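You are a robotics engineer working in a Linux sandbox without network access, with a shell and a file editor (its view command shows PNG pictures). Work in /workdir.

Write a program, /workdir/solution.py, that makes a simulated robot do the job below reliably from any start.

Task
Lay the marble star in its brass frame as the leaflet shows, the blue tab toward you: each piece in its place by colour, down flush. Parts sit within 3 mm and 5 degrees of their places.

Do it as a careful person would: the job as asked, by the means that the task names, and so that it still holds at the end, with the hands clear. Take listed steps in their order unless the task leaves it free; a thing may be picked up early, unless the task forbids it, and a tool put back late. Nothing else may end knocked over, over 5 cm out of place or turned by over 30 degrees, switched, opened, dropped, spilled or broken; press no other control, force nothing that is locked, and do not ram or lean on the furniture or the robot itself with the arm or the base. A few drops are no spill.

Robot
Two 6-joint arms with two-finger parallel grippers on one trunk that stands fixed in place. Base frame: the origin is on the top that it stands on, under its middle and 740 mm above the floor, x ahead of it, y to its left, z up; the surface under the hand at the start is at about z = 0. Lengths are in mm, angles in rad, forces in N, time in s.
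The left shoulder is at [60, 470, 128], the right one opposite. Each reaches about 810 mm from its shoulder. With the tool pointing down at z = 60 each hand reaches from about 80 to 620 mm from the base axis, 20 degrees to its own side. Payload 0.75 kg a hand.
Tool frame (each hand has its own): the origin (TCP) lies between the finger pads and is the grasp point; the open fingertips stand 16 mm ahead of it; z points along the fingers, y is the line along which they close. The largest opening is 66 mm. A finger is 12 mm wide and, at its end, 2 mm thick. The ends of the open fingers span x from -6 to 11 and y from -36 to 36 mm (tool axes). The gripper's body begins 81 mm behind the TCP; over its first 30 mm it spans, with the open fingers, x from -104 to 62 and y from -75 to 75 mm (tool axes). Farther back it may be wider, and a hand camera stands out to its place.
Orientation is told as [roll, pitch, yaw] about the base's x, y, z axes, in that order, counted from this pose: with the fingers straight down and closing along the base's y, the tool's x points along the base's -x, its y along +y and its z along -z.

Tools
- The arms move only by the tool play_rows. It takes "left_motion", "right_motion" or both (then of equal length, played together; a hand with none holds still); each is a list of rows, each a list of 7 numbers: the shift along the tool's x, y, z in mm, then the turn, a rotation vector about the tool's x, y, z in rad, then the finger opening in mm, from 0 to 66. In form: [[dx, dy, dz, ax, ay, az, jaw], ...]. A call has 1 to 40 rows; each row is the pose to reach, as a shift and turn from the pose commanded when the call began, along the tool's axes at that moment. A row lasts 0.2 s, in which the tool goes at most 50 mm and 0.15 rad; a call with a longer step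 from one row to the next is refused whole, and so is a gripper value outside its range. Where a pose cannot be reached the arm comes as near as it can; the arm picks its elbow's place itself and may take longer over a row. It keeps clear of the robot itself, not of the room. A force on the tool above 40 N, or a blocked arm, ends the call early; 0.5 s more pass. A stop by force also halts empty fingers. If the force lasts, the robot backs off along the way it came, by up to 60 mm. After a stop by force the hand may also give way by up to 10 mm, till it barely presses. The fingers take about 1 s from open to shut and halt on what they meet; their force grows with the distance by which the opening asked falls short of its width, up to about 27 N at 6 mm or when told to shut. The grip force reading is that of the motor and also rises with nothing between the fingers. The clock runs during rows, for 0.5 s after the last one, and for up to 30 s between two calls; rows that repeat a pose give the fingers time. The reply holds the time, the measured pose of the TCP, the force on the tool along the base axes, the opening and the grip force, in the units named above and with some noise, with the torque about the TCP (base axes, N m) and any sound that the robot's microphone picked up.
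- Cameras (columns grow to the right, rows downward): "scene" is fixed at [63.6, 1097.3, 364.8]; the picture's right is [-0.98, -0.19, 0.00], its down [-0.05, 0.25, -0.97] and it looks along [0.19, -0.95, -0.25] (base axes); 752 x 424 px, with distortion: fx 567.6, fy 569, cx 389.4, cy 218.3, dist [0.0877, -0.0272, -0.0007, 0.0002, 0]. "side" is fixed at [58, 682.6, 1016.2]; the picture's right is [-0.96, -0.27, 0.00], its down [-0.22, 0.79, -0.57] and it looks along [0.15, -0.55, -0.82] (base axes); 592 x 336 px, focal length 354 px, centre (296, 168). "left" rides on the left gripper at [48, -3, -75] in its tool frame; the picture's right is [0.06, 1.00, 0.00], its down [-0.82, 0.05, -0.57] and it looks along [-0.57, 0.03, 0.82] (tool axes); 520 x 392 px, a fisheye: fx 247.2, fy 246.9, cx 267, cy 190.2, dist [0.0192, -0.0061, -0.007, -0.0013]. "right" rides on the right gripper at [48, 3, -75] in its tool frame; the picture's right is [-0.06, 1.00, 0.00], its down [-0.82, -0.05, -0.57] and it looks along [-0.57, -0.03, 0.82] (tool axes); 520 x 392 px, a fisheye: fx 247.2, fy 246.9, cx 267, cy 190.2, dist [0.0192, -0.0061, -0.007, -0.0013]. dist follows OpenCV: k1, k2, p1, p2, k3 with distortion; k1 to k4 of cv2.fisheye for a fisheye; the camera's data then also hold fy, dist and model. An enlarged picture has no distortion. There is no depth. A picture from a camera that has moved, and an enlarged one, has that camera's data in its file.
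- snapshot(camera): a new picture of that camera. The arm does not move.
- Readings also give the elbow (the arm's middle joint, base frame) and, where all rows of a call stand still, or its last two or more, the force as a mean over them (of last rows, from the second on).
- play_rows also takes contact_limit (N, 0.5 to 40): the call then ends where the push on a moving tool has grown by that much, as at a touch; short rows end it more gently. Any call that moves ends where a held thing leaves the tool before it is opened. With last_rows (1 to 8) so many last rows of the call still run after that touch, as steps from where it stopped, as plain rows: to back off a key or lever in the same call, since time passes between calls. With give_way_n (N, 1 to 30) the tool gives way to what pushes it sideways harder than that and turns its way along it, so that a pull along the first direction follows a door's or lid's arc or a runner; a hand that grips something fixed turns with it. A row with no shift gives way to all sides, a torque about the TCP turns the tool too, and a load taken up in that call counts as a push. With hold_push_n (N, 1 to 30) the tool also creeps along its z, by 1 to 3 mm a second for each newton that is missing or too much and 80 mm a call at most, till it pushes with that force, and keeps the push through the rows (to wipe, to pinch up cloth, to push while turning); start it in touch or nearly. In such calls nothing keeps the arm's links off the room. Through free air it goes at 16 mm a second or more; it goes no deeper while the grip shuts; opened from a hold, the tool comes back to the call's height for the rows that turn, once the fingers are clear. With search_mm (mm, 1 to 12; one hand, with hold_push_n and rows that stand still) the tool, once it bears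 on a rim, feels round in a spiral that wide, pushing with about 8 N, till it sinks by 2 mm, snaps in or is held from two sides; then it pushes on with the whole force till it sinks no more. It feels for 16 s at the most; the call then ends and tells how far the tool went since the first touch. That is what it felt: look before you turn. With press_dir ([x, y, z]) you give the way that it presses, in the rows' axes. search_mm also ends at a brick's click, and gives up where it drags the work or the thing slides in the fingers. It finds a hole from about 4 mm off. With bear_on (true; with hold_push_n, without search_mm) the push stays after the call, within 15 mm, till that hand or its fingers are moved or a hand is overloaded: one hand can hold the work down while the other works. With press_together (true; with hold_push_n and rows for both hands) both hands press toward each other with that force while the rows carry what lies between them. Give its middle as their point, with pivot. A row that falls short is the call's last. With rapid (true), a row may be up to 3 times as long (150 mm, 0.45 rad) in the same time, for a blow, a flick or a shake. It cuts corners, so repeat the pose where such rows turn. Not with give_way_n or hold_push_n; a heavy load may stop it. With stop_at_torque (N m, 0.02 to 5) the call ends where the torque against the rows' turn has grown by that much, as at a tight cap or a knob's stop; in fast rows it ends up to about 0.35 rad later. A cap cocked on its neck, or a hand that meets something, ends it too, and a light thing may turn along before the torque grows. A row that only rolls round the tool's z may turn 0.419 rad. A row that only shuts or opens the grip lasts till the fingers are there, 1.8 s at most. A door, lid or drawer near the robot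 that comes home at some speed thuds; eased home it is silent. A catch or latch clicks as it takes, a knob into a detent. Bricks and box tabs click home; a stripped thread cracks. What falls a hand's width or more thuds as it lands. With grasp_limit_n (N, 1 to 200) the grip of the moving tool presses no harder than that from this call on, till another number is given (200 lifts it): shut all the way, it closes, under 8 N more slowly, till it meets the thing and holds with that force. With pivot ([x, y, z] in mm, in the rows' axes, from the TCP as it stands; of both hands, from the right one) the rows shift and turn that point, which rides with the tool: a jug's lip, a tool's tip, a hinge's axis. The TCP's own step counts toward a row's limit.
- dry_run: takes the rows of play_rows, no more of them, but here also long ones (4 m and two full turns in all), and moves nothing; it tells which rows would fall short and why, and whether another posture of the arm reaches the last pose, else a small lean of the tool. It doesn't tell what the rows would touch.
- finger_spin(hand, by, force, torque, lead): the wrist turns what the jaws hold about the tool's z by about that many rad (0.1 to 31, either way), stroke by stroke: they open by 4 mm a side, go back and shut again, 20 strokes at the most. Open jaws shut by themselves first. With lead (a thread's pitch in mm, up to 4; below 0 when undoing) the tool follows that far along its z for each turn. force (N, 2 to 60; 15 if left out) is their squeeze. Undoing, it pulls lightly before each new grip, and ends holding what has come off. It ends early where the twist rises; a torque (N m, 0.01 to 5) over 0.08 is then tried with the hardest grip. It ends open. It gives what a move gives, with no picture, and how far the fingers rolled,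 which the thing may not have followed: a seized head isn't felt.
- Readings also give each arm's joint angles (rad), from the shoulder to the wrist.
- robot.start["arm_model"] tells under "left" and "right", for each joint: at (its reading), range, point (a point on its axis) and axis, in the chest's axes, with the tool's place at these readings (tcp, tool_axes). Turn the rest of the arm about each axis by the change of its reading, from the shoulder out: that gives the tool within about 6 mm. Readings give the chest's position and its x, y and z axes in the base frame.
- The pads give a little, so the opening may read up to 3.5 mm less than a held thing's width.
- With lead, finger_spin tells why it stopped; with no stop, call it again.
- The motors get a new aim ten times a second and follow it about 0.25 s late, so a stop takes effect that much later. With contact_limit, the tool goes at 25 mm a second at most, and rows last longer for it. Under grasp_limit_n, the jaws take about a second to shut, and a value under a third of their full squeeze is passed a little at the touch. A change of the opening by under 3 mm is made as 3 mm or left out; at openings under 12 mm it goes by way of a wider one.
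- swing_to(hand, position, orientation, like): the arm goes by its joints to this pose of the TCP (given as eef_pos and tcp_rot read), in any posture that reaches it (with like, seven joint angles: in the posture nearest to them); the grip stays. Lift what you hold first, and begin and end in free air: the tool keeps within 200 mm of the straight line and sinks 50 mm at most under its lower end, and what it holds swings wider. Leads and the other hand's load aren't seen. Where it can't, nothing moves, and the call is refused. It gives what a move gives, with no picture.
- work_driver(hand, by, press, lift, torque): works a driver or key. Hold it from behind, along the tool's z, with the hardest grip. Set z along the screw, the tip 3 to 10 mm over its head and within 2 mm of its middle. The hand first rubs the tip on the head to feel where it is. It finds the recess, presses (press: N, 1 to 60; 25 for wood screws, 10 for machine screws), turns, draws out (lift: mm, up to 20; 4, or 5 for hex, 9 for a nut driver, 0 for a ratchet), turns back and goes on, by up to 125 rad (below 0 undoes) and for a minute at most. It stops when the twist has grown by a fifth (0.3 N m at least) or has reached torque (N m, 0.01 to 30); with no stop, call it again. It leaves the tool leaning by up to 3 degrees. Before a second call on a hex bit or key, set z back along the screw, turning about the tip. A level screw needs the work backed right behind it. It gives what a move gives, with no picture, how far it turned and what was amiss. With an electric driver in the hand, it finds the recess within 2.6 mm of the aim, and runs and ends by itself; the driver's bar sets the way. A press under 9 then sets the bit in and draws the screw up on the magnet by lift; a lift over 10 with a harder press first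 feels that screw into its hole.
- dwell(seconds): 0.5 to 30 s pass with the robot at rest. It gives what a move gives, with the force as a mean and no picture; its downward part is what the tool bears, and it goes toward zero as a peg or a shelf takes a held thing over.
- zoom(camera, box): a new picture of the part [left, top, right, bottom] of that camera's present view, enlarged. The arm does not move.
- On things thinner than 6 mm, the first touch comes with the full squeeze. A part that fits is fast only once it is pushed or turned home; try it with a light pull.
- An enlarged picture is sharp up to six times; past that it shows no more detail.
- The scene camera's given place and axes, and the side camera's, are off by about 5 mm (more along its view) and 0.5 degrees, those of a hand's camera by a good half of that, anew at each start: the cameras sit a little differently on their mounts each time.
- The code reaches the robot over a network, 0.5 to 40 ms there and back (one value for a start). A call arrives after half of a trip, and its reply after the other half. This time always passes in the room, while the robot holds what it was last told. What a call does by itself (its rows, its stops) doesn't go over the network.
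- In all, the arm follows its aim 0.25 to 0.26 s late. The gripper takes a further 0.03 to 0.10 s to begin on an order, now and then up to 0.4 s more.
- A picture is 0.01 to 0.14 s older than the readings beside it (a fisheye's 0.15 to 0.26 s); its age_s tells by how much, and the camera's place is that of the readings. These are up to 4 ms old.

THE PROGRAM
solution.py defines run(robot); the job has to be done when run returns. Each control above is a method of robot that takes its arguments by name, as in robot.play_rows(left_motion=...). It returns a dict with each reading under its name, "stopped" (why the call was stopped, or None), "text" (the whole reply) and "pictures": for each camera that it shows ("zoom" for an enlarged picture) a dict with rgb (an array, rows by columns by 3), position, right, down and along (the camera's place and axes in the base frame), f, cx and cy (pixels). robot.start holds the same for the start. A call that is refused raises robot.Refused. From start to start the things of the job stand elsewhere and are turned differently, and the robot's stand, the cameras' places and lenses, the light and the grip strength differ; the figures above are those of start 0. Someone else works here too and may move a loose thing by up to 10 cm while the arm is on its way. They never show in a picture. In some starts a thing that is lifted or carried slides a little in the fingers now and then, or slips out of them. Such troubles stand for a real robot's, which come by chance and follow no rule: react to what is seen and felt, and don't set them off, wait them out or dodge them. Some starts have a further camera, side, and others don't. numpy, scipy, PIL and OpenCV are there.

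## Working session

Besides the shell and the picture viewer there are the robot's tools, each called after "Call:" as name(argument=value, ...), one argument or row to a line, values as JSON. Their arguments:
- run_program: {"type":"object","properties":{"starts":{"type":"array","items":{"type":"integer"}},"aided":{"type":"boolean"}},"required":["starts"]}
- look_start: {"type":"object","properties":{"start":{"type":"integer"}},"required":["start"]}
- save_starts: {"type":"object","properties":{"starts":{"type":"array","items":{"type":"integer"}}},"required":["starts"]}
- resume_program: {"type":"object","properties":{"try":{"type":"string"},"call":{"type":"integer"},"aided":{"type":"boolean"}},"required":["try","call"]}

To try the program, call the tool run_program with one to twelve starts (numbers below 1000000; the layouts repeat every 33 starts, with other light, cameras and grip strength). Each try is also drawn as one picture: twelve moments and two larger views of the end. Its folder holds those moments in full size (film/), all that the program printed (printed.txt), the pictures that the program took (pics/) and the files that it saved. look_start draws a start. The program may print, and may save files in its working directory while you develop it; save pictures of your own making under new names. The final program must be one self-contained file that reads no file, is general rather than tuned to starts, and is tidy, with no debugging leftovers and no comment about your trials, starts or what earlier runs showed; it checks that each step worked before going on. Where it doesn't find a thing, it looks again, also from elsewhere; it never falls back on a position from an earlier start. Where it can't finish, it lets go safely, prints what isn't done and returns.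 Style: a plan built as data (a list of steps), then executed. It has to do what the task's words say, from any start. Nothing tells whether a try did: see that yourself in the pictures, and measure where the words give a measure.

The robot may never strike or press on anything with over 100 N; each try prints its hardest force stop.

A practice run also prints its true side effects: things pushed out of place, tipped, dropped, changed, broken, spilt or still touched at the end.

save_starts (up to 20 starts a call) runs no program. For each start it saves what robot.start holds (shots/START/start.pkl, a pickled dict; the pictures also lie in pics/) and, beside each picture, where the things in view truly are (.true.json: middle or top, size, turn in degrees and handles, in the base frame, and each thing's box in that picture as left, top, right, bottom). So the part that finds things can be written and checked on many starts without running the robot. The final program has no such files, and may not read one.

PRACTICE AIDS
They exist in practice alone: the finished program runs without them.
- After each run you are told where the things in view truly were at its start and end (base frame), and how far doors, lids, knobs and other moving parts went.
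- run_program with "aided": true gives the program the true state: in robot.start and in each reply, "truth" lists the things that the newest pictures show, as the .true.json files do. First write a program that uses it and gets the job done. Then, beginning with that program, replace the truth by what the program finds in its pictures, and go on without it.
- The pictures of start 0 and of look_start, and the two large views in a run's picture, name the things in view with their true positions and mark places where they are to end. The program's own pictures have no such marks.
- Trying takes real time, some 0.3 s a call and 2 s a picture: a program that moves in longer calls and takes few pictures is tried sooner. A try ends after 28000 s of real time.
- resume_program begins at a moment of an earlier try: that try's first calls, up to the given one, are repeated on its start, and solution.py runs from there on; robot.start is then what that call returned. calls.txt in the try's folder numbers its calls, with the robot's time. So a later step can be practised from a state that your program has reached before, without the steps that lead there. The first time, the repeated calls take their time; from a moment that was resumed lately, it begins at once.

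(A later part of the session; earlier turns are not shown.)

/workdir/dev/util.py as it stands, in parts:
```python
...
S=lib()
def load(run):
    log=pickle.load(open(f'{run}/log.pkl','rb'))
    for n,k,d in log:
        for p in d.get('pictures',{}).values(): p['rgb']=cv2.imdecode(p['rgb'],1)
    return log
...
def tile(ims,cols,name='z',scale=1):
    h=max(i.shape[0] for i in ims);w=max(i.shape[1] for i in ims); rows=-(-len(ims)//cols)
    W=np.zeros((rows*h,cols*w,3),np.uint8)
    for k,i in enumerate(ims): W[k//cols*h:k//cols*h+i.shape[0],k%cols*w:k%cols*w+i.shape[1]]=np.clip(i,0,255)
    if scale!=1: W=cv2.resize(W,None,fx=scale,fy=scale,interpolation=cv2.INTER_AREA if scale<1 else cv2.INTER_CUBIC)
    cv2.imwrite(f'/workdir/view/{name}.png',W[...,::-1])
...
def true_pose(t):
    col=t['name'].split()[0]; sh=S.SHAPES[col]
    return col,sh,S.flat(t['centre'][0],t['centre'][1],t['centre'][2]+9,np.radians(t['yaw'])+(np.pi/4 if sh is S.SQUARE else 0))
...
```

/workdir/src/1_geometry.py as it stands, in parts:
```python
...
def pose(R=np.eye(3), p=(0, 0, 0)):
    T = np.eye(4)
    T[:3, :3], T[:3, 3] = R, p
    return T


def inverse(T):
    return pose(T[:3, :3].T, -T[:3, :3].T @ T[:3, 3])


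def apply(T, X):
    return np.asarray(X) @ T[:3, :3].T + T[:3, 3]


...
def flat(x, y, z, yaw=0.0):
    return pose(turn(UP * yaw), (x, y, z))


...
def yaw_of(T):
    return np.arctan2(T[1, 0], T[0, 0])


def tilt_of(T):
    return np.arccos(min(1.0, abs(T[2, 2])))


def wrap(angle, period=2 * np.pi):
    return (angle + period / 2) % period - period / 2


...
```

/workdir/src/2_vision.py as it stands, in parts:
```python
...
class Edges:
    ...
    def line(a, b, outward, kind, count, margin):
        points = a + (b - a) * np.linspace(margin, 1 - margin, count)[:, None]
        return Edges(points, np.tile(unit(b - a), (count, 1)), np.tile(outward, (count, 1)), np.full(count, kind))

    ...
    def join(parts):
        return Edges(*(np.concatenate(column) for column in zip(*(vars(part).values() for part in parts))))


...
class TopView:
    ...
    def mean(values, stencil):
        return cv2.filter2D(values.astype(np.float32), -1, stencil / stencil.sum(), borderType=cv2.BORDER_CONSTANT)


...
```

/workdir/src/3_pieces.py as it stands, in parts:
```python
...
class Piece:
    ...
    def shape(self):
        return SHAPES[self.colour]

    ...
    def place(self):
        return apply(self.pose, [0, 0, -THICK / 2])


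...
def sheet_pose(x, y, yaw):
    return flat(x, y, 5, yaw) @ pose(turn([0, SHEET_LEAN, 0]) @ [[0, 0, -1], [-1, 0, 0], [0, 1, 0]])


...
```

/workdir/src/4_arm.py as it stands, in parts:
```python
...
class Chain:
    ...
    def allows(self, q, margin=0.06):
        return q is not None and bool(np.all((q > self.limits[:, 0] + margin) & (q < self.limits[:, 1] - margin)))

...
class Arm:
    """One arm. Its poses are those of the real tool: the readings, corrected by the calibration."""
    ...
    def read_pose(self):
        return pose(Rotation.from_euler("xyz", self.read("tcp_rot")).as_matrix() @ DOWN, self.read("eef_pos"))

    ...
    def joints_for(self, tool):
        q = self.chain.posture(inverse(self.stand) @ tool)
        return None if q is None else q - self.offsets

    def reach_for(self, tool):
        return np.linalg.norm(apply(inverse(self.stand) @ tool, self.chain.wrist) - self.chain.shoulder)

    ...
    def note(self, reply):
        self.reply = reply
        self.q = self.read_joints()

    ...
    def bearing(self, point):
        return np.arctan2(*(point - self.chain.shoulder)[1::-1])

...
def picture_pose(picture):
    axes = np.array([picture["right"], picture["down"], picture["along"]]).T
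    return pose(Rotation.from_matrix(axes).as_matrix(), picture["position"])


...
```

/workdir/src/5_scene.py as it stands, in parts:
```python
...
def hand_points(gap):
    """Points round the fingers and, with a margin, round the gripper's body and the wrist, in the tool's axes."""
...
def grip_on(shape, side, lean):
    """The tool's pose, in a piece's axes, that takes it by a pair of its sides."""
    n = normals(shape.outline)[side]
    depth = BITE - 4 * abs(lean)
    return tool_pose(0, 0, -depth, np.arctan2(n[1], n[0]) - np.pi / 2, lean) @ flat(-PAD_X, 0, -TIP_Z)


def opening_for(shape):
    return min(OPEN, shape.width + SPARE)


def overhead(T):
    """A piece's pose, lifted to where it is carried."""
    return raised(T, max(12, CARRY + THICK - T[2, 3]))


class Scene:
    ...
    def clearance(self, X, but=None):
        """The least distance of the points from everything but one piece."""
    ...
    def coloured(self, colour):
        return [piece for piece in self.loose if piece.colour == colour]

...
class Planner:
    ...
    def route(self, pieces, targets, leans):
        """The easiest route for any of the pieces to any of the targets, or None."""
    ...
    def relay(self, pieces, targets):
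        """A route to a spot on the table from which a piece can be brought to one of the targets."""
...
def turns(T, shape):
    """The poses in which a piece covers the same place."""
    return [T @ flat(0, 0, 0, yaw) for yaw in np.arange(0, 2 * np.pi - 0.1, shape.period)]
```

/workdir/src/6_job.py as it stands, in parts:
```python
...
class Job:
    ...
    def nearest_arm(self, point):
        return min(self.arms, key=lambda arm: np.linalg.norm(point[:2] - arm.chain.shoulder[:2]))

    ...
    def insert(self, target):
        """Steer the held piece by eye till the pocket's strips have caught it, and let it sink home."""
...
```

```bash
cd /workdir/dev && cat > c2.py <<'EOF'
from util import *
import json,time,sys
fr=pickle.load(open('frames.pkl','rb'))
class R: pass
for k in map(int,sys.argv[1:]):
    r=R(); r.start=pickle.load(open(f'../shots/{k}/start.pkl','rb')); j=S.Job(r); sc=j.scene; F=fr[k][0]; sc.frame=F; sc.sheet=S.sheet_pose(F[0,3]+182,F[1,3],0)
    for t in json.load(open(f'../shots/{k}/pics/000_side.true.json'))['things']:
        c,sh,P=true_pose(t); sc.loose.append(S.Piece(c,P))
    pat=dict(zip(S.POCKETS,[{'g':'green','b':'black','y':'yellow','r':'red'}[c] for c in 'gbgbgbgbyryryryr']))
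    pockets=sorted(S.POCKETS,key=lambda cell:-max(np.linalg.norm((F@cell.pose)[:3,3]-a.chain.shoulder) for a in j.arms))
    out=[]; t0=time.time(); tmax=0; minroom=99
    def way(r):
        global minroom
        a=r.arm; a.q=a.joints_for(S.overhead(r.piece.pose)@r.grip); sc.loose.remove(r.piece); held=S.Piece(r.piece.colour,S.inverse(r.grip))
        w=j.planner.way(a,S.overhead(r.target)@r.grip,held)
        pts=np.r_[S.hand_points(held.shape.width),S.apply(held.pose,held.shape.corners)]
        poses=[T for x,y in zip([a.tool]+w,w) for T in a.line(x,y,20)]
        room=sc.clearance(np.concatenate([S.apply(T,pts) for T in poses])); minroom=min(minroom,room)
        bad=sum(not a.chain.allows(a.joints_for(T),0.02) for T in poses)
        return ('*' if len(w)>1 else '')+('!%d'%bad if bad else '')
    for col in('green','black','yellow','red'):
        for cell in pockets:
            if pat[cell]!=col: continue
            t1=time.time(); tg=S.turns(F@cell.pose,cell.shape); ps=sc.coloured(col); s=''
            if not ps: out.append('none'); continue
            r=j.planner.route(ps,tg,S.FINE_LEANS)
            if r is None:
                rl=j.planner.relay(ps,tg)
                if rl is None: out.append('FAIL'+str([p.place.round() for p in ps])); continue
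                s='%s(%.1f,%.1f)%s>'%(rl.arm.hand[0],rl.cost,S.tilt_of(rl.grip),way(rl)); sc.note(S.Piece(col,rl.target)); r=j.planner.route(sc.coloured(col),tg,S.FINE_LEANS)
            out.append(s+'%s%.1f%s%s'%(r.arm.hand[0].upper(),r.cost,'~' if S.tilt_of(r.grip)>.1 else '',way(r))); sc.laid[cell]=col; tmax=max(tmax,time.time()-t1)
    print(k,len(sc.laid),' '.join(out),'| %.0fs max %.0f room %.0f'%(time.time()-t0,tmax,minroom),flush=True)
EOF
export OMP_NUM_THREADS=1 OPENBLAS_NUM_THREADS=1
(timeout 560 python c2.py $(seq 0 16) > c2a.txt 2>&1 &) ; timeout 560 python c2.py $(seq 17 32) > c2b.txt 2>&1; sleep 5; cat c2a.txt c2b.txt
```

```text
0 16 L0.1 L0.0 L0.1 R1.4~ L0.4 r(0.3,0.0)>L0.2 r(0.4,0.0)>L0.2 R1.3~ L0.0 L0.1* R1.3~ R0.8 L0.1* r(0.0,0.0)>L0.1 R1.5~ l(2.8,0.5)*>R0.1 | 3s max 1 room 0
1 16 L0.2 L0.1 R0.1 L0.3* L0.1 R1.5~ R0.0 R1.0 L0.0 L1.5~ R0.1 R3.0~* L0.1 R0.2 L0.1 R0.6* | 1s max 0 room 18
2 16 L0.2 L0.2 R0.1 L0.4 L0.1 R0.3 R0.2 R0.9* L0.1 R0.0 R1.3~ L2.0~ L0.1* R0.1 L0.0* R0.1 | 1s max 0 room 14
3 16 L0.1 L0.0 L0.2 R1.6~ L0.3 r(0.2,0.0)>L0.2 r(0.5,0.0)>L0.2 r(2.8,0.5)>L0.2 L0.1 L0.2 R1.3~ R0.1 L0.1* L0.1 R1.3~ r(4.3,0.5)*>L0.1 | 3s max 1 room 20
4 16 L0.2 L0.2 L0.5* R1.7~ L0.1 L2.9~ r(0.1,0.0)>L0.1 R1.2 L0.0 L1.3 R1.4~ R2.8~* L0.1 L0.1 R1.3~ L0.3 | 2s max 1 room 11
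5 16 L0.2 L0.1 R0.0 L0.8 L0.2 R1.6~ R1.6~ R0.2 L0.0 L1.3~ R0.0 R1.2* L0.1* R0.7 L0.2 l(6.1,0.5)*>L0.0 | 2s max 1 room -4
6 16 L0.1 L0.1 L0.2 R1.3~ L0.2 r(0.2,0.0)>L0.2 r(0.3,0.0)>L0.2 R1.2~ L0.0 L0.3 R1.4~ R2.2~* L0.1 L1.3~* R1.3~ R0.2 | 2s max 1 room 6
7 16 R0.1 L1.8~ L1.7 l(4.1,0.5)>R1.2 R0.3 R0.0 L0.1 R0.3 R0.0 R1.2~* L0.1 R0.0 R0.1 L0.8 R0.1 L1.5~ | 2s max 1 room 15
8 16 L0.1 L0.2 L1.2* R2.4~* L0.1 L1.2 r(0.2,0.0)>L0.2 R1.4~ L0.0 L0.0 R1.3~ R0.0 L0.1* L0.1 R1.3~ R0.0 | 2s max 1 room 12
9 16 L0.1 L0.0 L0.1* R1.2 L0.2 R3.2~ R3.3~ R0.4 L0.1 L0.3 R0.0 R2.4~* L0.1 L1.8~* R1.4~ R0.1 | 1s max 0 room 15
10 15 L0.2 L0.0* R1.3~ l(3.0,0.5)*>L0.5 L0.1 r(0.1,0.0)>L0.3 r(0.1,0.0)>L0.3 FAIL[array([ 606., -199.,    9.])] L0.0 L0.1 R1.4~ R0.1 L0.1 L0.3 R1.3~ R0.8 | 12s max 1 room 10
11 16 R0.2 L1.4~ L1.4 L0.1 R0.1 R0.1 L0.4 R0.3 R0.0 R1.3~ L0.0 L0.1 R0.1 L0.4* R0.2 L0.1 | 1s max 0 room 13
12 16 L0.2 L0.0 L0.1 R1.5 L0.1 r(0.2,0.0)>L0.2 r(0.2,0.0)>L0.2 R0.7 L0.0 r(0.0,0.0)>L0.0 R1.3~ l(3.2,0.5)*>R0.1 L0.1* L0.1 R1.4~ R0.1 | 4s max 1 room 8
13 16 R0.1 L1.6~ L1.7~ L0.2 R0.1 R0.1 L0.3 R0.3 R0.0* R1.3~ L0.0 L0.1 R0.1 L1.0 R0.1 L2.0~* | 1s max 0 room 12
14 15 L0.1 L0.1 L0.2 R1.3~ L0.4 r(0.2,0.0)>L0.2 r(0.2,0.0)>L0.2 FAIL[array([ 644., -198.,    9.])] L0.0 r(0.0,0.0)>L0.4 R1.3~ l(2.8,0.5)*>R0.0 L0.1 L0.5* R1.3~ R0.0 | 11s max 1 room 2
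15 15 L0.3 L0.0 L0.2 R1.4~ L0.1 L0.8 r(0.2,0.0)>L0.2 R1.2 L0.0 L0.2 R1.3~ FAIL[array([ 592., -200.,    9.])] L0.1 L1.4~* R1.3~ R0.1 | 7s max 1 room 18
16 15 L0.3 L0.1* L2.5~ FAIL[array([ 570., -269.,    9.])] L0.2 R0.2* R0.0 R0.3 L0.0 R0.0 L1.0 R0.1 L0.1 R0.1 L0.1 R0.0 | 9s max 0 room 8
17 16 R0.1 L1.4~ L1.0 l(3.2,0.5)*>L0.1 R0.1 R0.0 L0.4 R0.2 R0.0 R1.3~* L0.0 L0.1 R0.1 L0.1 R0.2 L0.2 | 2s max 1 room 10
18 16 L0.2 L0.0 L0.2 R1.5~ L0.1 r(0.2,0.0)>L0.2 r(0.2,0.0)>L0.2 R2.3~* L0.1 L0.4 R0.0 R1.3~ L0.1 L0.8* R1.3~ R0.0 | 2s max 1 room 10
19 15 L0.4 L1.2 R1.5~* FAIL[array([592., 343.,   9.])] L0.1 L0.1* r(0.2,0.0)>L0.2 R1.3~ L0.1 L0.1 R1.3~ R0.0 L0.1 L0.1 R1.4~ R0.1 | 13s max 1 room 16
20 15 L0.1 L0.1 L0.1 L0.3 L0.1 r(0.0,0.0)>L0.0 r(0.1,0.0)>L0.0 FAIL[array([ 590., -196.,    9.])] L0.0 L0.2 R1.2~ R0.2 L0.1 L0.5 L1.3~ R0.0 | 12s max 1 room 18
21 16 R0.9 R1.2~ L1.7~ L0.1 R0.1 R0.0 L1.6~ R2.0~* R0.0 R1.3~ L0.0 L0.0 R0.1 L0.9 R0.1 L0.1 | 1s max 0 room 12
22 16 L0.1 L0.2 L1.3* R1.6 L0.3 r(0.2,0.0)>L0.2 r(0.2,0.0)>L0.2 R0.9 L0.0 L0.7 R0.0 R1.4~* L0.1 L0.2 R1.3~ R0.1 | 2s max 1 room 16
23 14 R0.1* L1.8~ L1.8~ FAIL[array([623., 241.,   9.])] R0.2 R0.1 L0.1 r(2.7,0.5)*>L0.3 R0.0 L2.1~ L0.1 FAIL[array([ 625., -295.,    9.])] R0.1 R0.1 L0.8* L0.1 | 15s max 1 room 17
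24 16 L0.2 L0.0 L0.3 R1.4~ L0.2 L0.4 r(0.2,0.0)>L0.2 R1.3 L0.1 L1.9 R1.3~* R0.0 L0.1* L0.1 R1.3~ R0.0 | 2s max 1 room 15
25 15 L0.2 L0.1 L0.1 R1.6~ L1.3~* r(0.2,0.0)>L0.2 r(0.5,0.0)>L0.2 R1.2 L0.0 L0.0 R2.5~* FAIL[array([ 660., -178.,    9.])] L0.1 L0.1 R1.3~ R0.1 | 7s max 1 room 12
26 16 L0.2 L0.0* L0.1 R1.4~ L0.3 r(0.2,0.0)>L0.2 r(0.2,0.0)*>L0.2 R1.4~ L0.0 L0.1 R1.2~ R0.8 L0.1 L1.9~* R1.3~ R0.1 | 3s max 1 room 16
27 15 L0.1 L0.0 R1.3~ FAIL[array([578., 357.,   9.])] L0.1 r(0.0,0.0)>L0.0 L3.9~ R1.2 L0.0 L0.6 L1.3~ R0.0 L0.1 L0.1 R1.3~ R0.6* | 12s max 1 room 10
28 16 R0.6* L1.9~ L1.9~* L0.1 R0.1 R0.0 L0.3 R0.2* R0.0 R1.3~ L0.0 L0.0 R0.1 L1.2 R0.1 L3.4~* | 1s max 0 room 19
29 16 R0.1 L1.7~ L1.5 L0.0 R0.1 R0.0 L0.2 R0.3 R0.8 R1.9~* L0.0 L0.1 R0.1 L0.7 R0.1 L1.3~* | 1s max 0 room 3
30 16 L0.2 L0.4* L1.2 R1.4~ L0.4 L1.8~ r(0.3,0.0)>L0.2 R1.2 L0.0 L0.0 R1.3~ r(3.3,0.5)*>R0.1 L0.1 L0.1 R1.3~ R0.0 | 2s max 1 room 15
31 15 L0.2* L0.0 L0.0 FAIL[array([ 610., -212.,    9.])] L0.1 L4.3~ r(0.1,0.0)>L0.0 R1.3~ L0.0 L0.4 R1.2~ R0.1 L0.1 L0.1 R1.3~ L0.9* | 10s max 1 room 6
32 16 L0.2 L0.1 L1.0* R1.3~ L0.2 r(0.2,0.0)>L0.2 r(0.2,0.0)>L0.2 R1.1 L0.1 L0.6 R1.2~ R0.0* L0.1 L0.1* R1.4~ R0.1 | 2s max 1 room 13
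```

```bash
cd /workdir/dev && cat > c3.py <<'EOF'
from util import *
import json,time,sys
fr=pickle.load(open('frames.pkl','rb'))
class R: pass
for k,xy in ((10,(606,-199)),(14,(644,-198)),(15,(592,-200)),(16,(570,-269)),(19,(592,343)),(20,(590,-196)),(23,(623,241)),(23,(625,-295)),(25,(660,-178)),(27,(578,357)),(31,(610,-212))):
    r=R(); r.start=pickle.load(open(f'../shots/{k}/start.pkl','rb')); j=S.Job(r); sc=j.scene; F=fr[k][0]; sc.frame=F; sc.sheet=S.sheet_pose(F[0,3]+182,F[1,3],0)
    for t in json.load(open(f'../shots/{k}/pics/000_side.true.json'))['things']:
        c,sh,P=true_pose(t); sc.loose.append(S.Piece(c,P))
    p=min(sc.loose,key=lambda p:np.hypot(*(p.place[:2]-xy))); a=j.nearest_arm(p.place); res=[]
    for side in range(4):
        for lean in np.arange(-.9,.91,.15):
            G=S.grip_on(p.shape,side,lean); ends=[p.pose@G,S.overhead(p.pose)@G]; reach=max(a.reach_for(T) for T in ends)
            if reach>594: continue
            ok=all(a.chain.allows(a.joints_for(T),.12) for T in ends)
            rooms=[sc.clearance(S.apply(T,S.hand_points(S.opening_for(p.shape))),p) for T in ends]
            res.append((round(min(rooms),0),side,round(lean,2),round(reach),ok,np.round(rooms)))
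    res.sort(key=lambda e:-e[0]); print(k,p.colour,xy,'edge dist',abs(xy[1]-F[1,3])-210,'yaw-bearing',round(np.degrees(S.wrap(S.yaw_of(p.pose)-a.bearing(p.place),np.pi))),[tuple(map(str,e)) for e in res[:4]])
EOF
python c3.py | tr -d "'"; python - <<'EOF'
import cv2,numpy as np
ims=[cv2.resize(cv2.imread(f'/workdir/shots/{k}/pics/000_scene.png')[0:330,60:560],None,fx=1.1,fy=1.1) for k in (10,14,19,23,25,27)]
cv2.imwrite('/workdir/view/z.png',np.vstack([np.hstack(ims[:3]),np.hstack(ims[3:])]))
EOF
```

```text
10 black (606, -199) edge dist 63.0 yaw-bearing -29 [(4.0, 1, -0.75, 477, True, [4. 8.]), (3.0, 1, -0.9, 451, True, [ 3. 12.]), (2.0, 3, 0.9, 446, True, [ 2. 11.]), (0.0, 1, -0.6, 506, True, [0. 3.])]
14 black (644, -198) edge dist 60.0 yaw-bearing -53 [(-34.0, 3, 0.9, 510, True, [-34. -12.]), (-35.0, 1, -0.9, 513, True, [-35. -12.]), (-35.0, 1, -0.75, 534, True, [-35. -18.]), (-35.0, 1, -0.6, 558, True, [-35. -28.])]
15 yellow (592, -200) edge dist 58.0 yaw-bearing -44 [(8.0, 1, 0.9, 432, False, [ 8. 19.]), (7.0, 3, -0.75, 463, True, [ 7. 18.]), (6.0, 1, 0.75, 457, False, [ 6. 17.]), (3.0, 3, -0.9, 436, True, [ 3. 19.])]
16 green (570, -269) edge dist 75.0 yaw-bearing -25 [(8.0, 3, -0.75, 416, True, [ 8. 16.]), (5.0, 1, 0.75, 410, False, [ 5. 14.]), (5.0, 1, 0.9, 384, False, [6. 5.]), (3.0, 3, -0.9, 389, True, [ 3. 18.])]
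19 green (592, 343) edge dist 41.0 yaw-bearing 20 [(-12.0, 2, -0.9, 388, True, [-12.   4.]), (-13.0, 0, 0.9, 383, False, [-13.   4.]), (-16.0, 2, -0.75, 414, True, [-16.   3.]), (-18.0, 0, 0.75, 409, False, [-18.   3.])]
20 black (590, -196) edge dist 56.0 yaw-bearing -27 [(4.0, 3, -0.75, 464, True, [ 4. 20.]), (2.0, 1, 0.9, 433, True, [ 2. 15.]), (-4.0, 1, 0.6, 487, False, [-4. 19.]), (-4.0, 1, 0.75, 458, True, [-4. 20.])]
23 green (623, 241) edge dist 65.0 yaw-bearing 33 [(-6.0, 0, 0.9, 447, True, [-6.  2.]), (-6.0, 2, -0.9, 451, True, [-6.  3.]), (-14.0, 0, 0.75, 472, True, [-14.   0.]), (-15.0, 2, -0.75, 477, True, [-15.   1.])]
23 yellow (625, -295) edge dist 51.0 yaw-bearing 35 [(10.0, 1, -0.9, 591, True, [10. 32.]), (8.0, 1, -0.75, 592, True, [8. 8.]), (8.0, 3, 0.75, 592, True, [ 8. 28.]), (5.0, 3, 0.6, 594, True, [ 5. 30.])]
25 yellow (660, -178) edge dist 44.0 yaw-bearing 75 [(8.0, 2, 0.9, 531, True, [ 8. 14.]), (5.0, 2, 0.75, 552, True, [5. 8.]), (4.0, 0, -0.9, 535, True, [ 4. 11.]), (-5.0, 2, 0.6, 575, True, [-5.  2.])]
27 green (578, 357) edge dist 75.0 yaw-bearing 37 [(5.0, 0, -0.9, 379, True, [ 5. 21.]), (5.0, 0, -0.75, 404, True, [ 5. 16.]), (5.0, 2, 0.75, 399, True, [ 5. 14.]), (5.0, 2, 0.9, 375, True, [ 5. 20.])]
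31 green (610, -212) edge dist 72.0 yaw-bearing -59 [(-15.0, 1, -0.9, 490, True, [-15.  -2.]), (-15.0, 3, 0.9, 487, True, [-15.  -3.]), (-21.0, 1, -0.6, 530, True, [-21.  -8.]), (-21.0, 3, 0.45, 549, True, [-21. -17.])]
```

View /workdir/view/z.png

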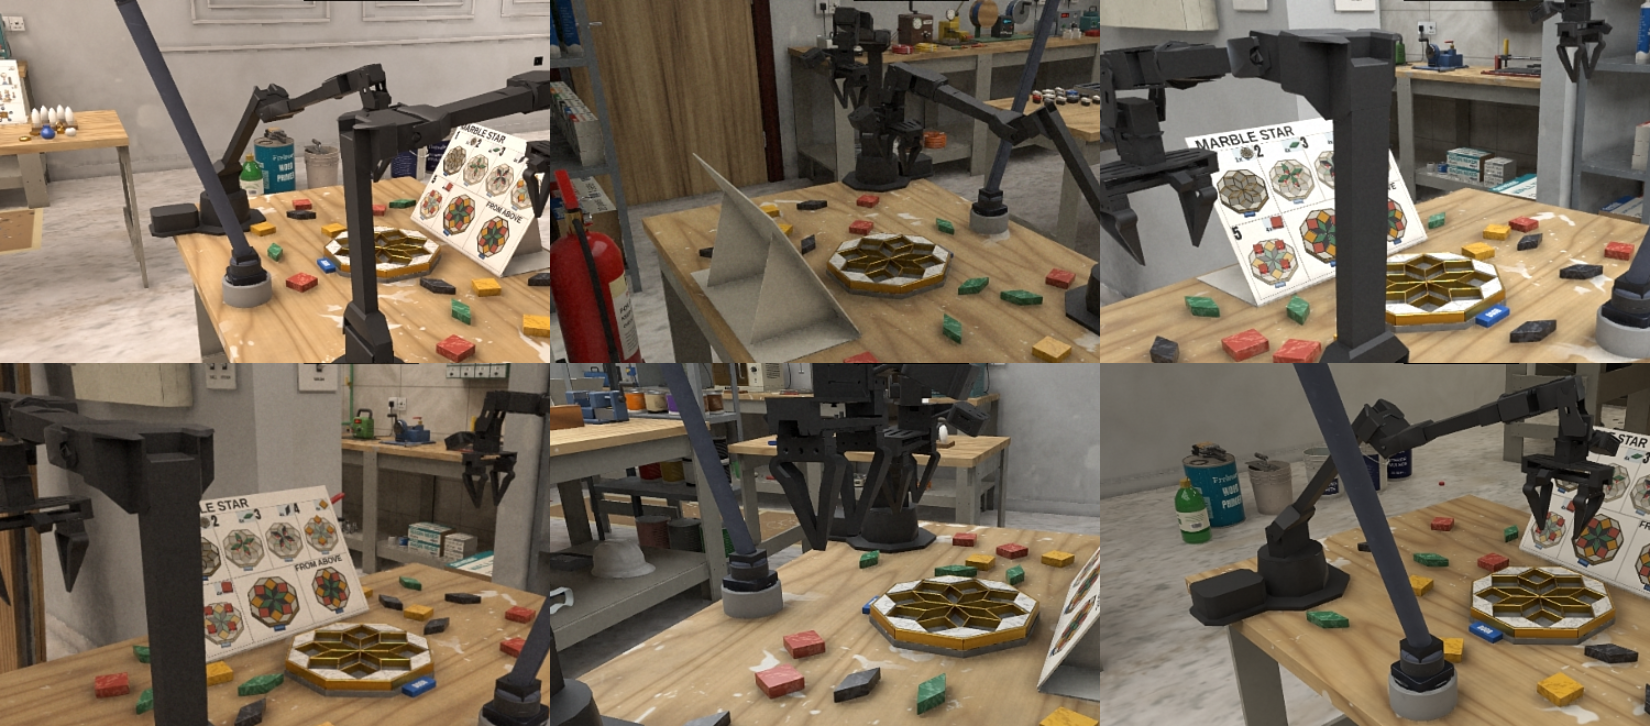

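```bash
cd /workdir/dev && cat > c3.py <<'EOF'
from util import *
import json,time,sys
fr=pickle.load(open('frames.pkl','rb'))
class R: pass
for k,xy in ((10,(606,-199)),(14,(644,-198)),(15,(592,-200)),(16,(570,-269)),(19,(592,343)),(20,(590,-196)),(23,(623,241)),(23,(625,-295)),(25,(660,-178)),(27,(578,357)),(31,(610,-212))):
    r=R(); r.start=pickle.load(open(f'../shots/{k}/start.pkl','rb')); j=S.Job(r); sc=j.scene; F=fr[k][0]; sc.frame=F; sc.sheet=S.sheet_pose(F[0,3]+182,F[1,3],0)
    for t in json.load(open(f'../shots/{k}/pics/000_side.true.json'))['things']:
        c,sh,P=true_pose(t); sc.loose.append(S.Piece(c,P))
    p=min(sc.loose,key=lambda p:np.hypot(*(p.place[:2]-xy))); a=j.nearest_arm(p.place); print(k,p.colour,xy,'edge dist',abs(xy[1]-F[1,3])-210,'yaw-bearing',round(np.degrees(S.wrap(S.yaw_of(p.pose)-a.bearing(p.place),np.pi))))
    for tws in ((0,),(.3,-.3),(.55,-.55),(.8,-.8),(1.2,-1.2)):
      res=[]
      for side in range(4):
       for tw in tws:
        for lean in np.arange(-.8,.81,.2):
            G=S.flat(0,0,0,tw)@S.grip_on(p.shape,side,lean); ends=[p.pose@G,S.overhead(p.pose)@G]; reach=max(a.reach_for(T) for T in ends)
            if reach>594: continue
            if not all(a.chain.allows(a.joints_for(T),.12) for T in ends): continue
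            rooms=[sc.clearance(S.apply(T,S.hand_points(S.opening_for(p.shape) if tw==0 else 66)),p) for T in ends]
            res.append((round(min(rooms),0),side,tw,round(lean,2),round(reach)))
      res.sort(key=lambda e:-e[0]); print('    ',[tuple(map(str,e)) for e in res[:4]])
EOF
python c3.py | tr -d "'"
```

```text
10 black (606, -199) edge dist 63.0 yaw-bearing -29
     [(4.0, 1, 0, -0.8, 468), (0.0, 1, 0, -0.6, 506), (-0.0, 3, 0, 0.6, 500), (0.0, 3, 0, 0.8, 463)]
     [(10.0, 1, 0.3, -0.8, 469), (2.0, 3, 0.3, 0.6, 501), (-1.0, 3, 0.3, 0.8, 465), (-4.0, 3, 0.3, 0.4, 542)]
     [(18.0, 1, 0.55, -0.8, 484), (15.0, 3, 0.55, 0.6, 513), (7.0, 3, 0.55, 0.4, 549), (-1.0, 3, 0.55, 0.8, 480)]
     [(21.0, 3, 0.8, 0.6, 532), (20.0, 1, 0.8, -0.8, 509), (14.0, 3, 0.8, 0.4, 562), (5.0, 1, 0.8, -0.6, 536)]
     [(45.0, 0, -1.2, 0.8, 554), (45.0, 3, 1.2, 0.6, 574), (45.0, 3, 1.2, 0.8, 560), (43.0, 0, -1.2, 0.6, 569)]
14 black (644, -198) edge dist 60.0 yaw-bearing -53
     [(-35.0, 1, 0, -0.6, 558), (-35.0, 3, 0, 0.6, 553), (-36.0, 1, 0, -0.8, 527), (-36.0, 1, 0, -0.4, 592)]
     [(-17.0, 3, 0.3, 0.8, 501), (-18.0, 1, 0.3, -0.8, 506), (-30.0, 3, 0.3, 0.6, 537), (-31.0, 1, 0.3, -0.6, 542)]
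     [(-2.0, 1, 0.55, -0.8, 500), (-13.0, 1, 0.55, -0.6, 538), (-26.0, 1, 0.55, -0.4, 580), (-42.0, 0, 0.55, -0.6, 577)]
     [(43.0, 0, -0.8, 0.8, 585), (25.0, 2, -0.8, -0.8, 587), (11.0, 1, 0.8, -0.8, 507), (8.0, 3, 0.8, 0.8, 503)]
     [(23.0, 0, -1.2, 0.8, 532), (21.0, 3, 1.2, 0.6, 564), (21.0, 3, 1.2, 0.8, 537), (19.0, 0, -1.2, 0.6, 560)]
15 yellow (592, -200) edge dist 58.0 yaw-bearing -44
     [(8.0, 3, 0, -0.8, 454), (-6.0, 3, 0, -0.6, 492), (-19.0, 3, 0, -0.4, 534), (-31.0, 3, 0, -0.2, 577)]
     [(13.0, 1, 0.3, 0.6, 494), (13.0, 2, -0.3, 0.6, 586), (12.0, 1, 0.3, 0.8, 459), (7.0, 2, -0.3, 0.8, 580)]
     [(21.0, 2, -0.55, 0.4, 574), (13.0, 1, 0.55, 0.6, 510), (13.0, 2, -0.55, 0.6, 556), (7.0, 1, 0.55, 0.4, 543)]
     [(15.0, 1, 0.8, 0.4, 558), (13.0, 1, 0.8, 0.6, 532), (13.0, 2, -0.8, 0.4, 556), (13.0, 2, -0.8, 0.6, 529)]
     [(17.0, 1, 1.2, 0.4, 589), (13.0, 1, 1.2, 0.6, 578), (13.0, 2, -1.2, 0.6, 498), (9.0, 0, -1.2, -0.6, 503)]
16 green (570, -269) edge dist 75.0 yaw-bearing -25
     [(8.0, 3, 0, -0.8, 406), (5.0, 1, 0, 0.8, 401), (-1.0, 3, 0, -0.6, 445), (-15.0, 3, 0, -0.4, 487)]
     [(13.0, 1, 0.3, 0.6, 445), (9.0, 1, 0.3, 0.8, 409), (7.0, 1, 0.3, 0.4, 484), (7.0, 3, 0.3, -0.6, 450)]
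     [(19.0, 1, 0.55, 0.4, 494), (14.0, 2, -0.55, 0.4, 588), (13.0, 1, 0.55, 0.6, 459), (10.0, 0, -0.55, -0.4, 586)]
     [(27.0, 2, -0.8, 0.4, 567), (26.0, 1, 0.8, 0.4, 508), (21.0, 2, -0.8, 0.6, 568), (16.0, 2, -0.8, 0.8, 570)]
     [(25.0, 1, 1.2, 0.4, 538), (25.0, 2, -1.2, 0.4, 534), (18.0, 1, 1.2, 0.2, 552), (16.0, 2, -1.2, 0.2, 550)]
19 green (592, 343) edge dist 41.0 yaw-bearing 20
     [(-15.0, 2, 0, -0.8, 405), (-16.0, 0, 0, 0.8, 400), (-21.0, 2, 0, -0.6, 444), (-25.0, 2, 0, -0.4, 486)]
     [(2.0, 0, -0.3, 0.8, 412), (2.0, 2, -0.3, -0.8, 416), (-5.0, 0, -0.3, 0.6, 447), (-13.0, 0, -0.3, 0.4, 485)]
     [(8.0, 0, -0.55, 0.8, 434), (7.0, 2, -0.55, -0.8, 438), (-2.0, 0, -0.55, 0.6, 463), (-6.0, 2, -0.55, -0.6, 468)]
     [(16.0, 3, 0.8, 0.8, 579), (15.0, 3, 0.8, 0.6, 575), (8.0, 2, -0.8, -0.8, 468), (2.0, 0, -0.8, 0.6, 487)]
     [(14.0, 0, -1.2, 0.8, 524), (13.0, 0, -1.2, 0.6, 532), (13.0, 3, 1.2, 0.6, 527), (9.0, 3, 1.2, 0.8, 518)]
20 black (590, -196) edge dist 56.0 yaw-bearing -27
     [(2.0, 3, 0, -0.8, 454), (-4.0, 3, 0, -0.6, 493), (-9.0, 1, 0, 0.8, 449), (-15.0, 3, 0, -0.4, 534)]
     [(18.0, 3, 0.3, -0.8, 458), (4.0, 3, 0.3, -0.6, 495), (3.0, 1, 0.3, 0.4, 530), (2.0, 1, 0.3, 0.8, 453)]
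     [(12.0, 3, 0.55, -0.8, 475), (5.0, 1, 0.55, 0.4, 538), (4.0, 3, 0.55, -0.6, 507), (-1.0, 1, 0.55, 0.8, 470)]
     [(15.0, 1, 0.8, 0.4, 551), (10.0, 3, 0.8, -0.8, 500), (7.0, 1, 0.8, 0.8, 497), (4.0, 3, 0.8, -0.6, 526)]
     [(29.0, 1, 1.2, 0.6, 565), (25.0, 2, -1.2, 0.6, 560), (23.0, 0, -1.2, -0.8, 548), (22.0, 2, -1.2, 0.8, 547)]
23 green (623, 241) edge dist 65.0 yaw-bearing 33
     [(-11.0, 0, 0, 0.8, 463), (-12.0, 2, 0, -0.8, 468), (-24.0, 0, 0, 0.6, 500), (-25.0, 2, 0, -0.6, 505)]
     [(2.0, 2, -0.3, -0.8, 466), (-3.0, 0, -0.3, 0.6, 498), (-4.0, 2, -0.3, -0.6, 504), (-9.0, 0, -0.3, 0.8, 461)]
     [(6.0, 0, -0.55, 0.6, 507), (2.0, 2, -0.55, -0.8, 477), (1.0, 0, -0.55, 0.4, 545), (-5.0, 2, -0.55, -0.6, 512)]
     [(14.0, 0, -0.8, 0.4, 556), (6.0, 0, -0.8, 0.6, 524), (2.0, 2, -0.8, -0.8, 500), (-2.0, 0, -0.8, 0.2, 590)]
     [(22.0, 0, -1.2, 0.4, 583), (21.0, 3, 1.2, 0.4, 580), (13.0, 0, -1.2, 0.6, 564), (13.0, 3, 1.2, 0.6, 559)]
23 yellow (625, -295) edge dist 51.0 yaw-bearing 35
     [(11.0, 3, 0, 0.8, 591), (10.0, 1, 0, -0.8, 592), (5.0, 3, 0, 0.6, 594), (-22.0, 0, 0, -0.8, 452)]
     [(8.0, 1, -0.3, -0.8, 547), (8.0, 3, -0.3, 0.4, 573), (7.0, 3, -0.3, 0.8, 545), (-2.0, 3, -0.3, 0.6, 558)]
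     [(11.0, 3, -0.55, 0.8, 509), (8.0, 1, -0.55, -0.8, 512), (2.0, 3, -0.55, 0.4, 555), (-0.0, 0, 0.55, -0.8, 462)]
     [(12.0, 2, 0.8, 0.8, 481), (10.0, 3, -0.8, 0.8, 478), (4.0, 0, 0.8, -0.8, 485), (3.0, 1, -0.8, -0.8, 482)]
     [(6.0, 2, 1.2, 0.4, 568), (5.0, 0, 1.2, -0.8, 536), (4.0, 2, 1.2, 0.8, 534), (-2.0, 2, 1.2, 0.6, 550)]
25 yellow (660, -178) edge dist 44.0 yaw-bearing 75
     [(8.0, 2, 0, 0.8, 544), (-2.0, 0, 0, -0.8, 548), (-5.0, 2, 0, 0.6, 575), (-29.0, 0, 0, -0.6, 580)]
     [(10.0, 2, 0.3, 0.8, 579), (4.0, 0, 0.3, -0.8, 582), (-16.0, 2, -0.3, 0.8, 523), (-17.0, 0, -0.3, -0.8, 528)]
     [(-31.0, 0, -0.55, -0.8, 523), (-39.0, 0, -0.55, -0.6, 561), (-52.0, 1, 0.55, 0.6, 573), (-52.0, 1, 0.55, 0.8, 542)]
     [(-43.0, 1, 0.8, 0.8, 524), (-44.0, 2, -0.8, 0.8, 525), (-44.0, 3, 0.8, -0.8, 529), (-45.0, 0, -0.8, -0.8, 530)]
     [(11.0, 3, -1.2, 0.8, 589), (6.0, 1, -1.2, -0.8, 591), (-20.0, 1, 1.2, 0.8, 520), (-20.0, 3, 1.2, -0.8, 525)]
27 green (578, 357) edge dist 75.0 yaw-bearing 37
     [(5.0, 0, 0, -0.8, 396), (5.0, 2, 0, 0.8, 391), (2.0, 3, 0, -0.4, 592), (1.0, 2, 0, 0.6, 427)]
     [(39.0, 1, 0.3, 0.6, 583), (36.0, 1, 0.3, 0.8, 592), (31.0, 3, 0.3, -0.8, 591), (25.0, 3, 0.3, -0.6, 581)]
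     [(37.0, 1, 0.55, 0.6, 554), (35.0, 3, 0.55, -0.8, 556), (34.0, 1, 0.55, 0.8, 556), (32.0, 1, 0.55, 0.4, 552)]
     [(37.0, 3, 0.8, -0.8, 519), (33.0, 0, -0.8, -0.8, 418), (29.0, 1, 0.8, 0.4, 531), (20.0, 2, -0.8, 0.4, 478)]
     [(38.0, 0, 1.2, 0.6, 570), (35.0, 3, 1.2, -0.8, 461), (34.0, 0, 1.2, 0.8, 576), (34.0, 0, -1.2, -0.8, 467)]
31 green (610, -212) edge dist 72.0 yaw-bearing -59
     [(-20.0, 3, 0, 0.8, 498), (-21.0, 1, 0, -0.8, 502), (-21.0, 1, 0, -0.6, 530), (-22.0, 3, 0, 0.6, 526)]
     [(-3.0, 1, 0.3, -0.8, 476), (-3.0, 3, 0.3, 0.8, 471), (-9.0, 3, 0.3, 0.6, 505), (-10.0, 1, 0.3, -0.6, 511)]
     [(13.0, 0, -0.55, 0.6, 582), (8.0, 2, -0.55, -0.6, 583), (5.0, 1, 0.55, -0.8, 465), (4.0, 3, 0.55, 0.8, 460)]
     [(28.0, 0, -0.8, 0.4, 575), (11.0, 2, -0.8, -0.6, 556), (9.0, 3, 0.8, 0.6, 499), (7.0, 0, -0.8, 0.6, 553)]
     [(21.0, 3, 1.2, 0.4, 553), (20.0, 0, -1.2, 0.4, 551), (13.0, 3, 1.2, 0.6, 520), (10.0, 0, -1.2, 0.6, 516)]
```

```bash
cd /workdir && python - <<'EOF'
import sys; sys.path.insert(0,'dev')
from util import *
ims=[]
for k in range(33):
    st=pickle.load(open(f'shots/{k}/start.pkl','rb')); p=st['pictures']['scene']; rgb=np.array(p['rgb']); C=S.picture_pose(p)
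    class R: start=st
    for h in('left','right'):
        a=S.Arm(R,h); T=a.read_pose()
        def px(X):
            x=S.apply(S.inverse(C),X); return cv2.projectPoints(x,np.zeros(3),np.zeros(3),np.array([[p['f'],0,p['cx']],[0,p.get('fy',p['f']),p['cy']],[0,0,1]]),np.array(p.get('dist',[0]*5),float))[0][:,0],x[:,2]
        uv,d=px(S.apply(T,S.hand_points(66)))
        if d.min()>100 and d.mean()<900 and uv.min()>-10 and uv[:,0].max()<760 and uv[:,1].max()<430:
            c=(uv.min(0)+uv.max(0))/2; r=(uv.max(0)-uv.min(0)).max()*.6; s=400/(2*r); M=np.array([[s,0,200-s*c[0]],[0,s,200-s*c[1]]])
            im=cv2.warpAffine(np.clip(255*(rgb/255.)**.55,0,255).astype(np.uint8),M,(400,400),flags=cv2.INTER_CUBIC)
            for u in uv: cv2.circle(im,tuple(np.round(M[:,:2]@u+M[:,2]).astype(int)),2,(255,0,255),-1)
            v=S.inverse(T)[:3,:3]@(C[:3,3]-T[:3,3]); cv2.putText(im,'%d %s %s'%(k,h,np.round(v).astype(int)),(4,14),0,.5,(255,255,0)); ims.append((d.mean(),im))
ims.sort(key=lambda e:e[0]); print(len(ims)); tile([i for _,i in ims[:8]],4)
EOF
```

```text
6
```

View /workdir/view/z.png

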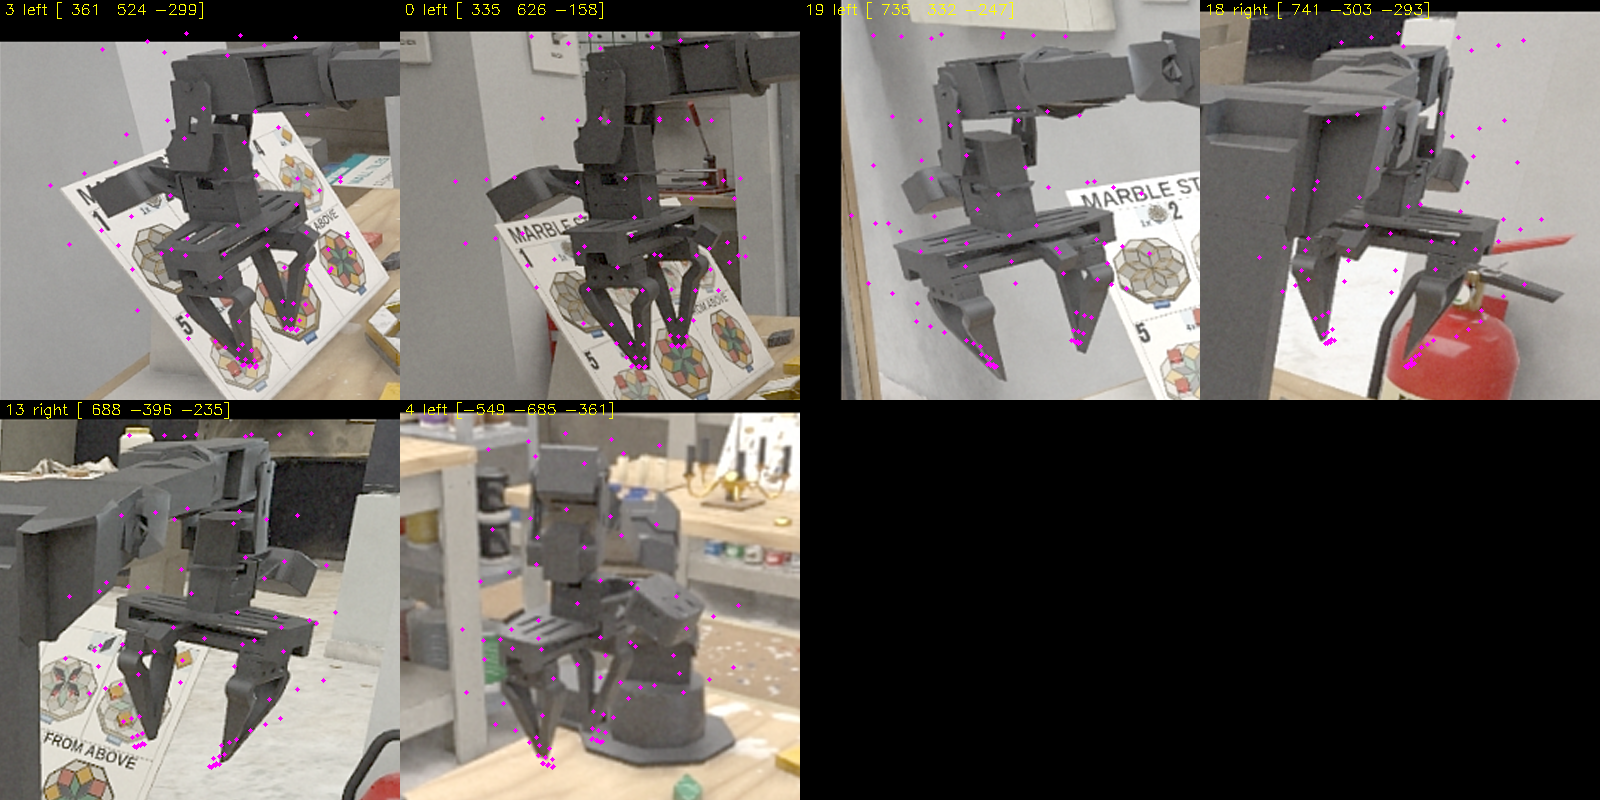

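Call:
run_program(
  starts=[1,2],
)

```text
start 1: the program crashed; ended at 86 s after 60 calls; force stops 0; side effects: none; picture: runs/011_start1/film.png
truly, at the start (base frame, mm): green marble diamond middle [194.0, 191.0, 9.0], turned 173.0 degrees; black marble diamond middle [330.0, -188.0, 9.0], turned -64.0 degrees; green marble diamond middle [479.0, 361.0, 9.0], turned -90.0 degrees; black marble diamond middle [155.0, -323.0, 9.0], turned -84.0 degrees; green marble diamond middle [567.0, 348.0, 9.0], turned 52.0 degrees; black marble diamond middle [405.0, -327.0, 9.0], turned 143.0 degrees; green marble diamond middle [251.0, -374.0, 9.0], turned -120.0 degrees; black marble diamond middle [295.0, 462.0, 9.0], turned 159.0 degrees; yellow marble square middle [396.0, 316.0, 9.0], turned 151.0 degrees; red marble square middle [189.0, -216.0, 9.0], turned -139.0 degrees; yellow marble square middle [537.0, -427.0, 9.0], turned -50.0 degrees; red marble square middle [387.0, 224.0, 9.0], turned -25.0 degrees; yellow marble square middle [554.0, -240.0, 9.0], turned 169.0 degrees; red marble square middle [67.0, 310.0, 9.0], turned 115.0 degrees; yellow marble square middle [193.0, 346.0, 9.0], turned -92.0 degrees; red marble square middle [594.0, -320.0, 9.0], turned -176.0 degrees
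truly, at the end (base frame, mm): green marble diamond middle [194.0, 191.0, 9.0], turned 173.0 degrees; black marble diamond middle [330.0, -188.0, 9.0], turned -64.0 degrees; green marble diamond middle [479.0, 361.0, 9.0], turned -90.0 degrees; black marble diamond middle [155.0, -323.0, 9.0], turned -84.0 degrees; green marble diamond middle [567.0, 348.0, 9.0], turned 52.0 degrees; black marble diamond middle [405.0, -327.0, 9.0], turned 143.0 degrees; green marble diamond middle [251.0, -374.0, 9.0], turned -120.0 degrees; black marble diamond middle [295.0, 462.0, 9.0], turned 159.0 degrees; yellow marble square middle [396.0, 316.0, 9.0], turned 151.0 degrees; red marble square middle [189.0, -216.0, 9.0], turned -139.0 degrees; yellow marble square middle [537.0, -427.0, 9.0], turned -50.0 degrees; red marble square middle [387.0, 224.0, 9.0], turned -25.0 degrees; yellow marble square middle [554.0, -240.0, 9.0], turned 169.0 degrees; red marble square middle [67.0, 310.0, 9.0], turned 115.0 degrees; yellow marble square middle [193.0, 346.0, 9.0], turned -92.0 degrees; red marble square middle [594.0, -320.0, 9.0], turned -176.0 degrees
wall 98 s
Traceback (most recent call last):
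  File "solution.py", line 1561, in run
    try: _run(L)
         ~~~~^^^
  File "solution.py", line 1476, in run
    plan = job.prepare()
  File "solution.py", line 1495, in g
    if after: after(self,r,c,*a,**k)
              ~~~~~^^^^^^^^^^^^^^^^^
  File "solution.py", line 1508, in _prep
    print('frame',_d6(j.scene.frame),'sheet',j.scene.sheet[:3,3],_now(j))
                                                                 ~~~~^^^
  File "solution.py", line 1506, in _now
    a=j.arms[0]; return 't=%.0f #%d'%(max(x.reply['t'] for x in j.arms),len(getattr(a.robot,'log',[0]))-1 if not hasattr(a.robot,'i') else a.robot.i)
                        ~~~~~~~~~~~~^~~~~~~~~~~~~~~~~~~~~~~~~~~~~~~~~~~~~~~~~~~~~~~~~~~~~~~~~~~~~~~~~~~~~~~~~~~~~~~~~~~~~~~~~~~~~~~~~~~~~~~~~~~~~~~~~
TypeError: %d format: a real number is required, not function

start 2: the program crashed; ended at 87 s after 61 calls; force stops 0; side effects: none; picture: runs/011_start2/film.png
truly, at the start (base frame, mm): green marble diamond middle [161.0, 216.0, 9.0], turned -175.0 degrees; black marble diamond middle [280.0, -204.0, 9.0], turned -102.0 degrees; green marble diamond middle [358.0, 338.0, 9.0], turned 75.0 degrees; black marble diamond middle [130.0, -214.0, 9.0], turned -24.0 degrees; green marble diamond middle [283.0, 218.0, 9.0], turned -179.0 degrees; black marble diamond middle [549.0, -299.0, 9.0], turned -125.0 degrees; green marble diamond middle [373.0, -182.0, 9.0], turned -74.0 degrees; black marble diamond middle [325.0, 483.0, 9.0], turned 129.0 degrees; yellow marble square middle [34.0, 96.0, 9.0], turned 57.0 degrees; red marble square middle [24.0, -202.0, 9.0], turned 38.0 degrees; yellow marble square middle [463.0, -309.0, 9.0], turned -8.0 degrees; red marble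 square middle [492.0, 381.0, 9.0], turned -95.0 degrees; yellow marble square middle [346.0, -438.0, 9.0], turned -176.0 degrees; red marble square middle [467.0, 308.0, 9.0], turned 90.0 degrees; yellow marble square middle [278.0, 392.0, 9.0], turned -75.0 degrees; red marble square middle [355.0, -317.0, 9.0], turned 31.0 degrees
truly, at the end (base frame, mm): green marble diamond middle [161.0, 216.0, 9.0], turned -175.0 degrees; black marble diamond middle [280.0, -204.0, 9.0], turned -102.0 degrees; green marble diamond middle [358.0, 338.0, 9.0], turned 75.0 degrees; black marble diamond middle [130.0, -214.0, 9.0], turned -24.0 degrees; green marble diamond middle [283.0, 218.0, 9.0], turned -179.0 degrees; black marble diamond middle [549.0, -299.0, 9.0], turned -125.0 degrees; green marble diamond middle [373.0, -182.0, 9.0], turned -74.0 degrees; black marble diamond middle [325.0, 483.0, 9.0], turned 129.0 degrees; yellow marble square middle [34.0, 96.0, 9.0], turned 57.0 degrees; red marble square middle [24.0, -202.0, 9.0], turned 38.0 degrees; yellow marble square middle [463.0, -309.0, 9.0], turned -8.0 degrees; red marble square middle [492.0, 381.0, 9.0], turned -95.0 degrees; yellow marble square middle [346.0, -438.0, 9.0], turned -176.0 degrees; red marble square middle [467.0, 308.0, 9.0], turned 90.0 degrees; yellow marble square middle [278.0, 392.0, 9.0], turned -75.0 degrees; red marble square middle [355.0, -317.0, 9.0], turned 31.0 degrees
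wall 101 s
Traceback (most recent call last):
  File "solution.py", line 1561, in run
    try: _run(L)
         ~~~~^^^
  File "solution.py", line 1476, in run
    plan = job.prepare()
  File "solution.py", line 1495, in g
    if after: after(self,r,c,*a,**k)
              ~~~~~^^^^^^^^^^^^^^^^^
  File "solution.py", line 1508, in _prep
    print('frame',_d6(j.scene.frame),'sheet',j.scene.sheet[:3,3],_now(j))
                                                                 ~~~~^^^
  File "solution.py", line 1506, in _now
    a=j.arms[0]; return 't=%.0f #%d'%(max(x.reply['t'] for x in j.arms),len(getattr(a.robot,'log',[0]))-1 if not hasattr(a.robot,'i') else a.robot.i)
                        ~~~~~~~~~~~~^~~~~~~~~~~~~~~~~~~~~~~~~~~~~~~~~~~~~~~~~~~~~~~~~~~~~~~~~~~~~~~~~~~~~~~~~~~~~~~~~~~~~~~~~~~~~~~~~~~~~~~~~~~~~~~~~
TypeError: %d format: a real number is required, not function
```

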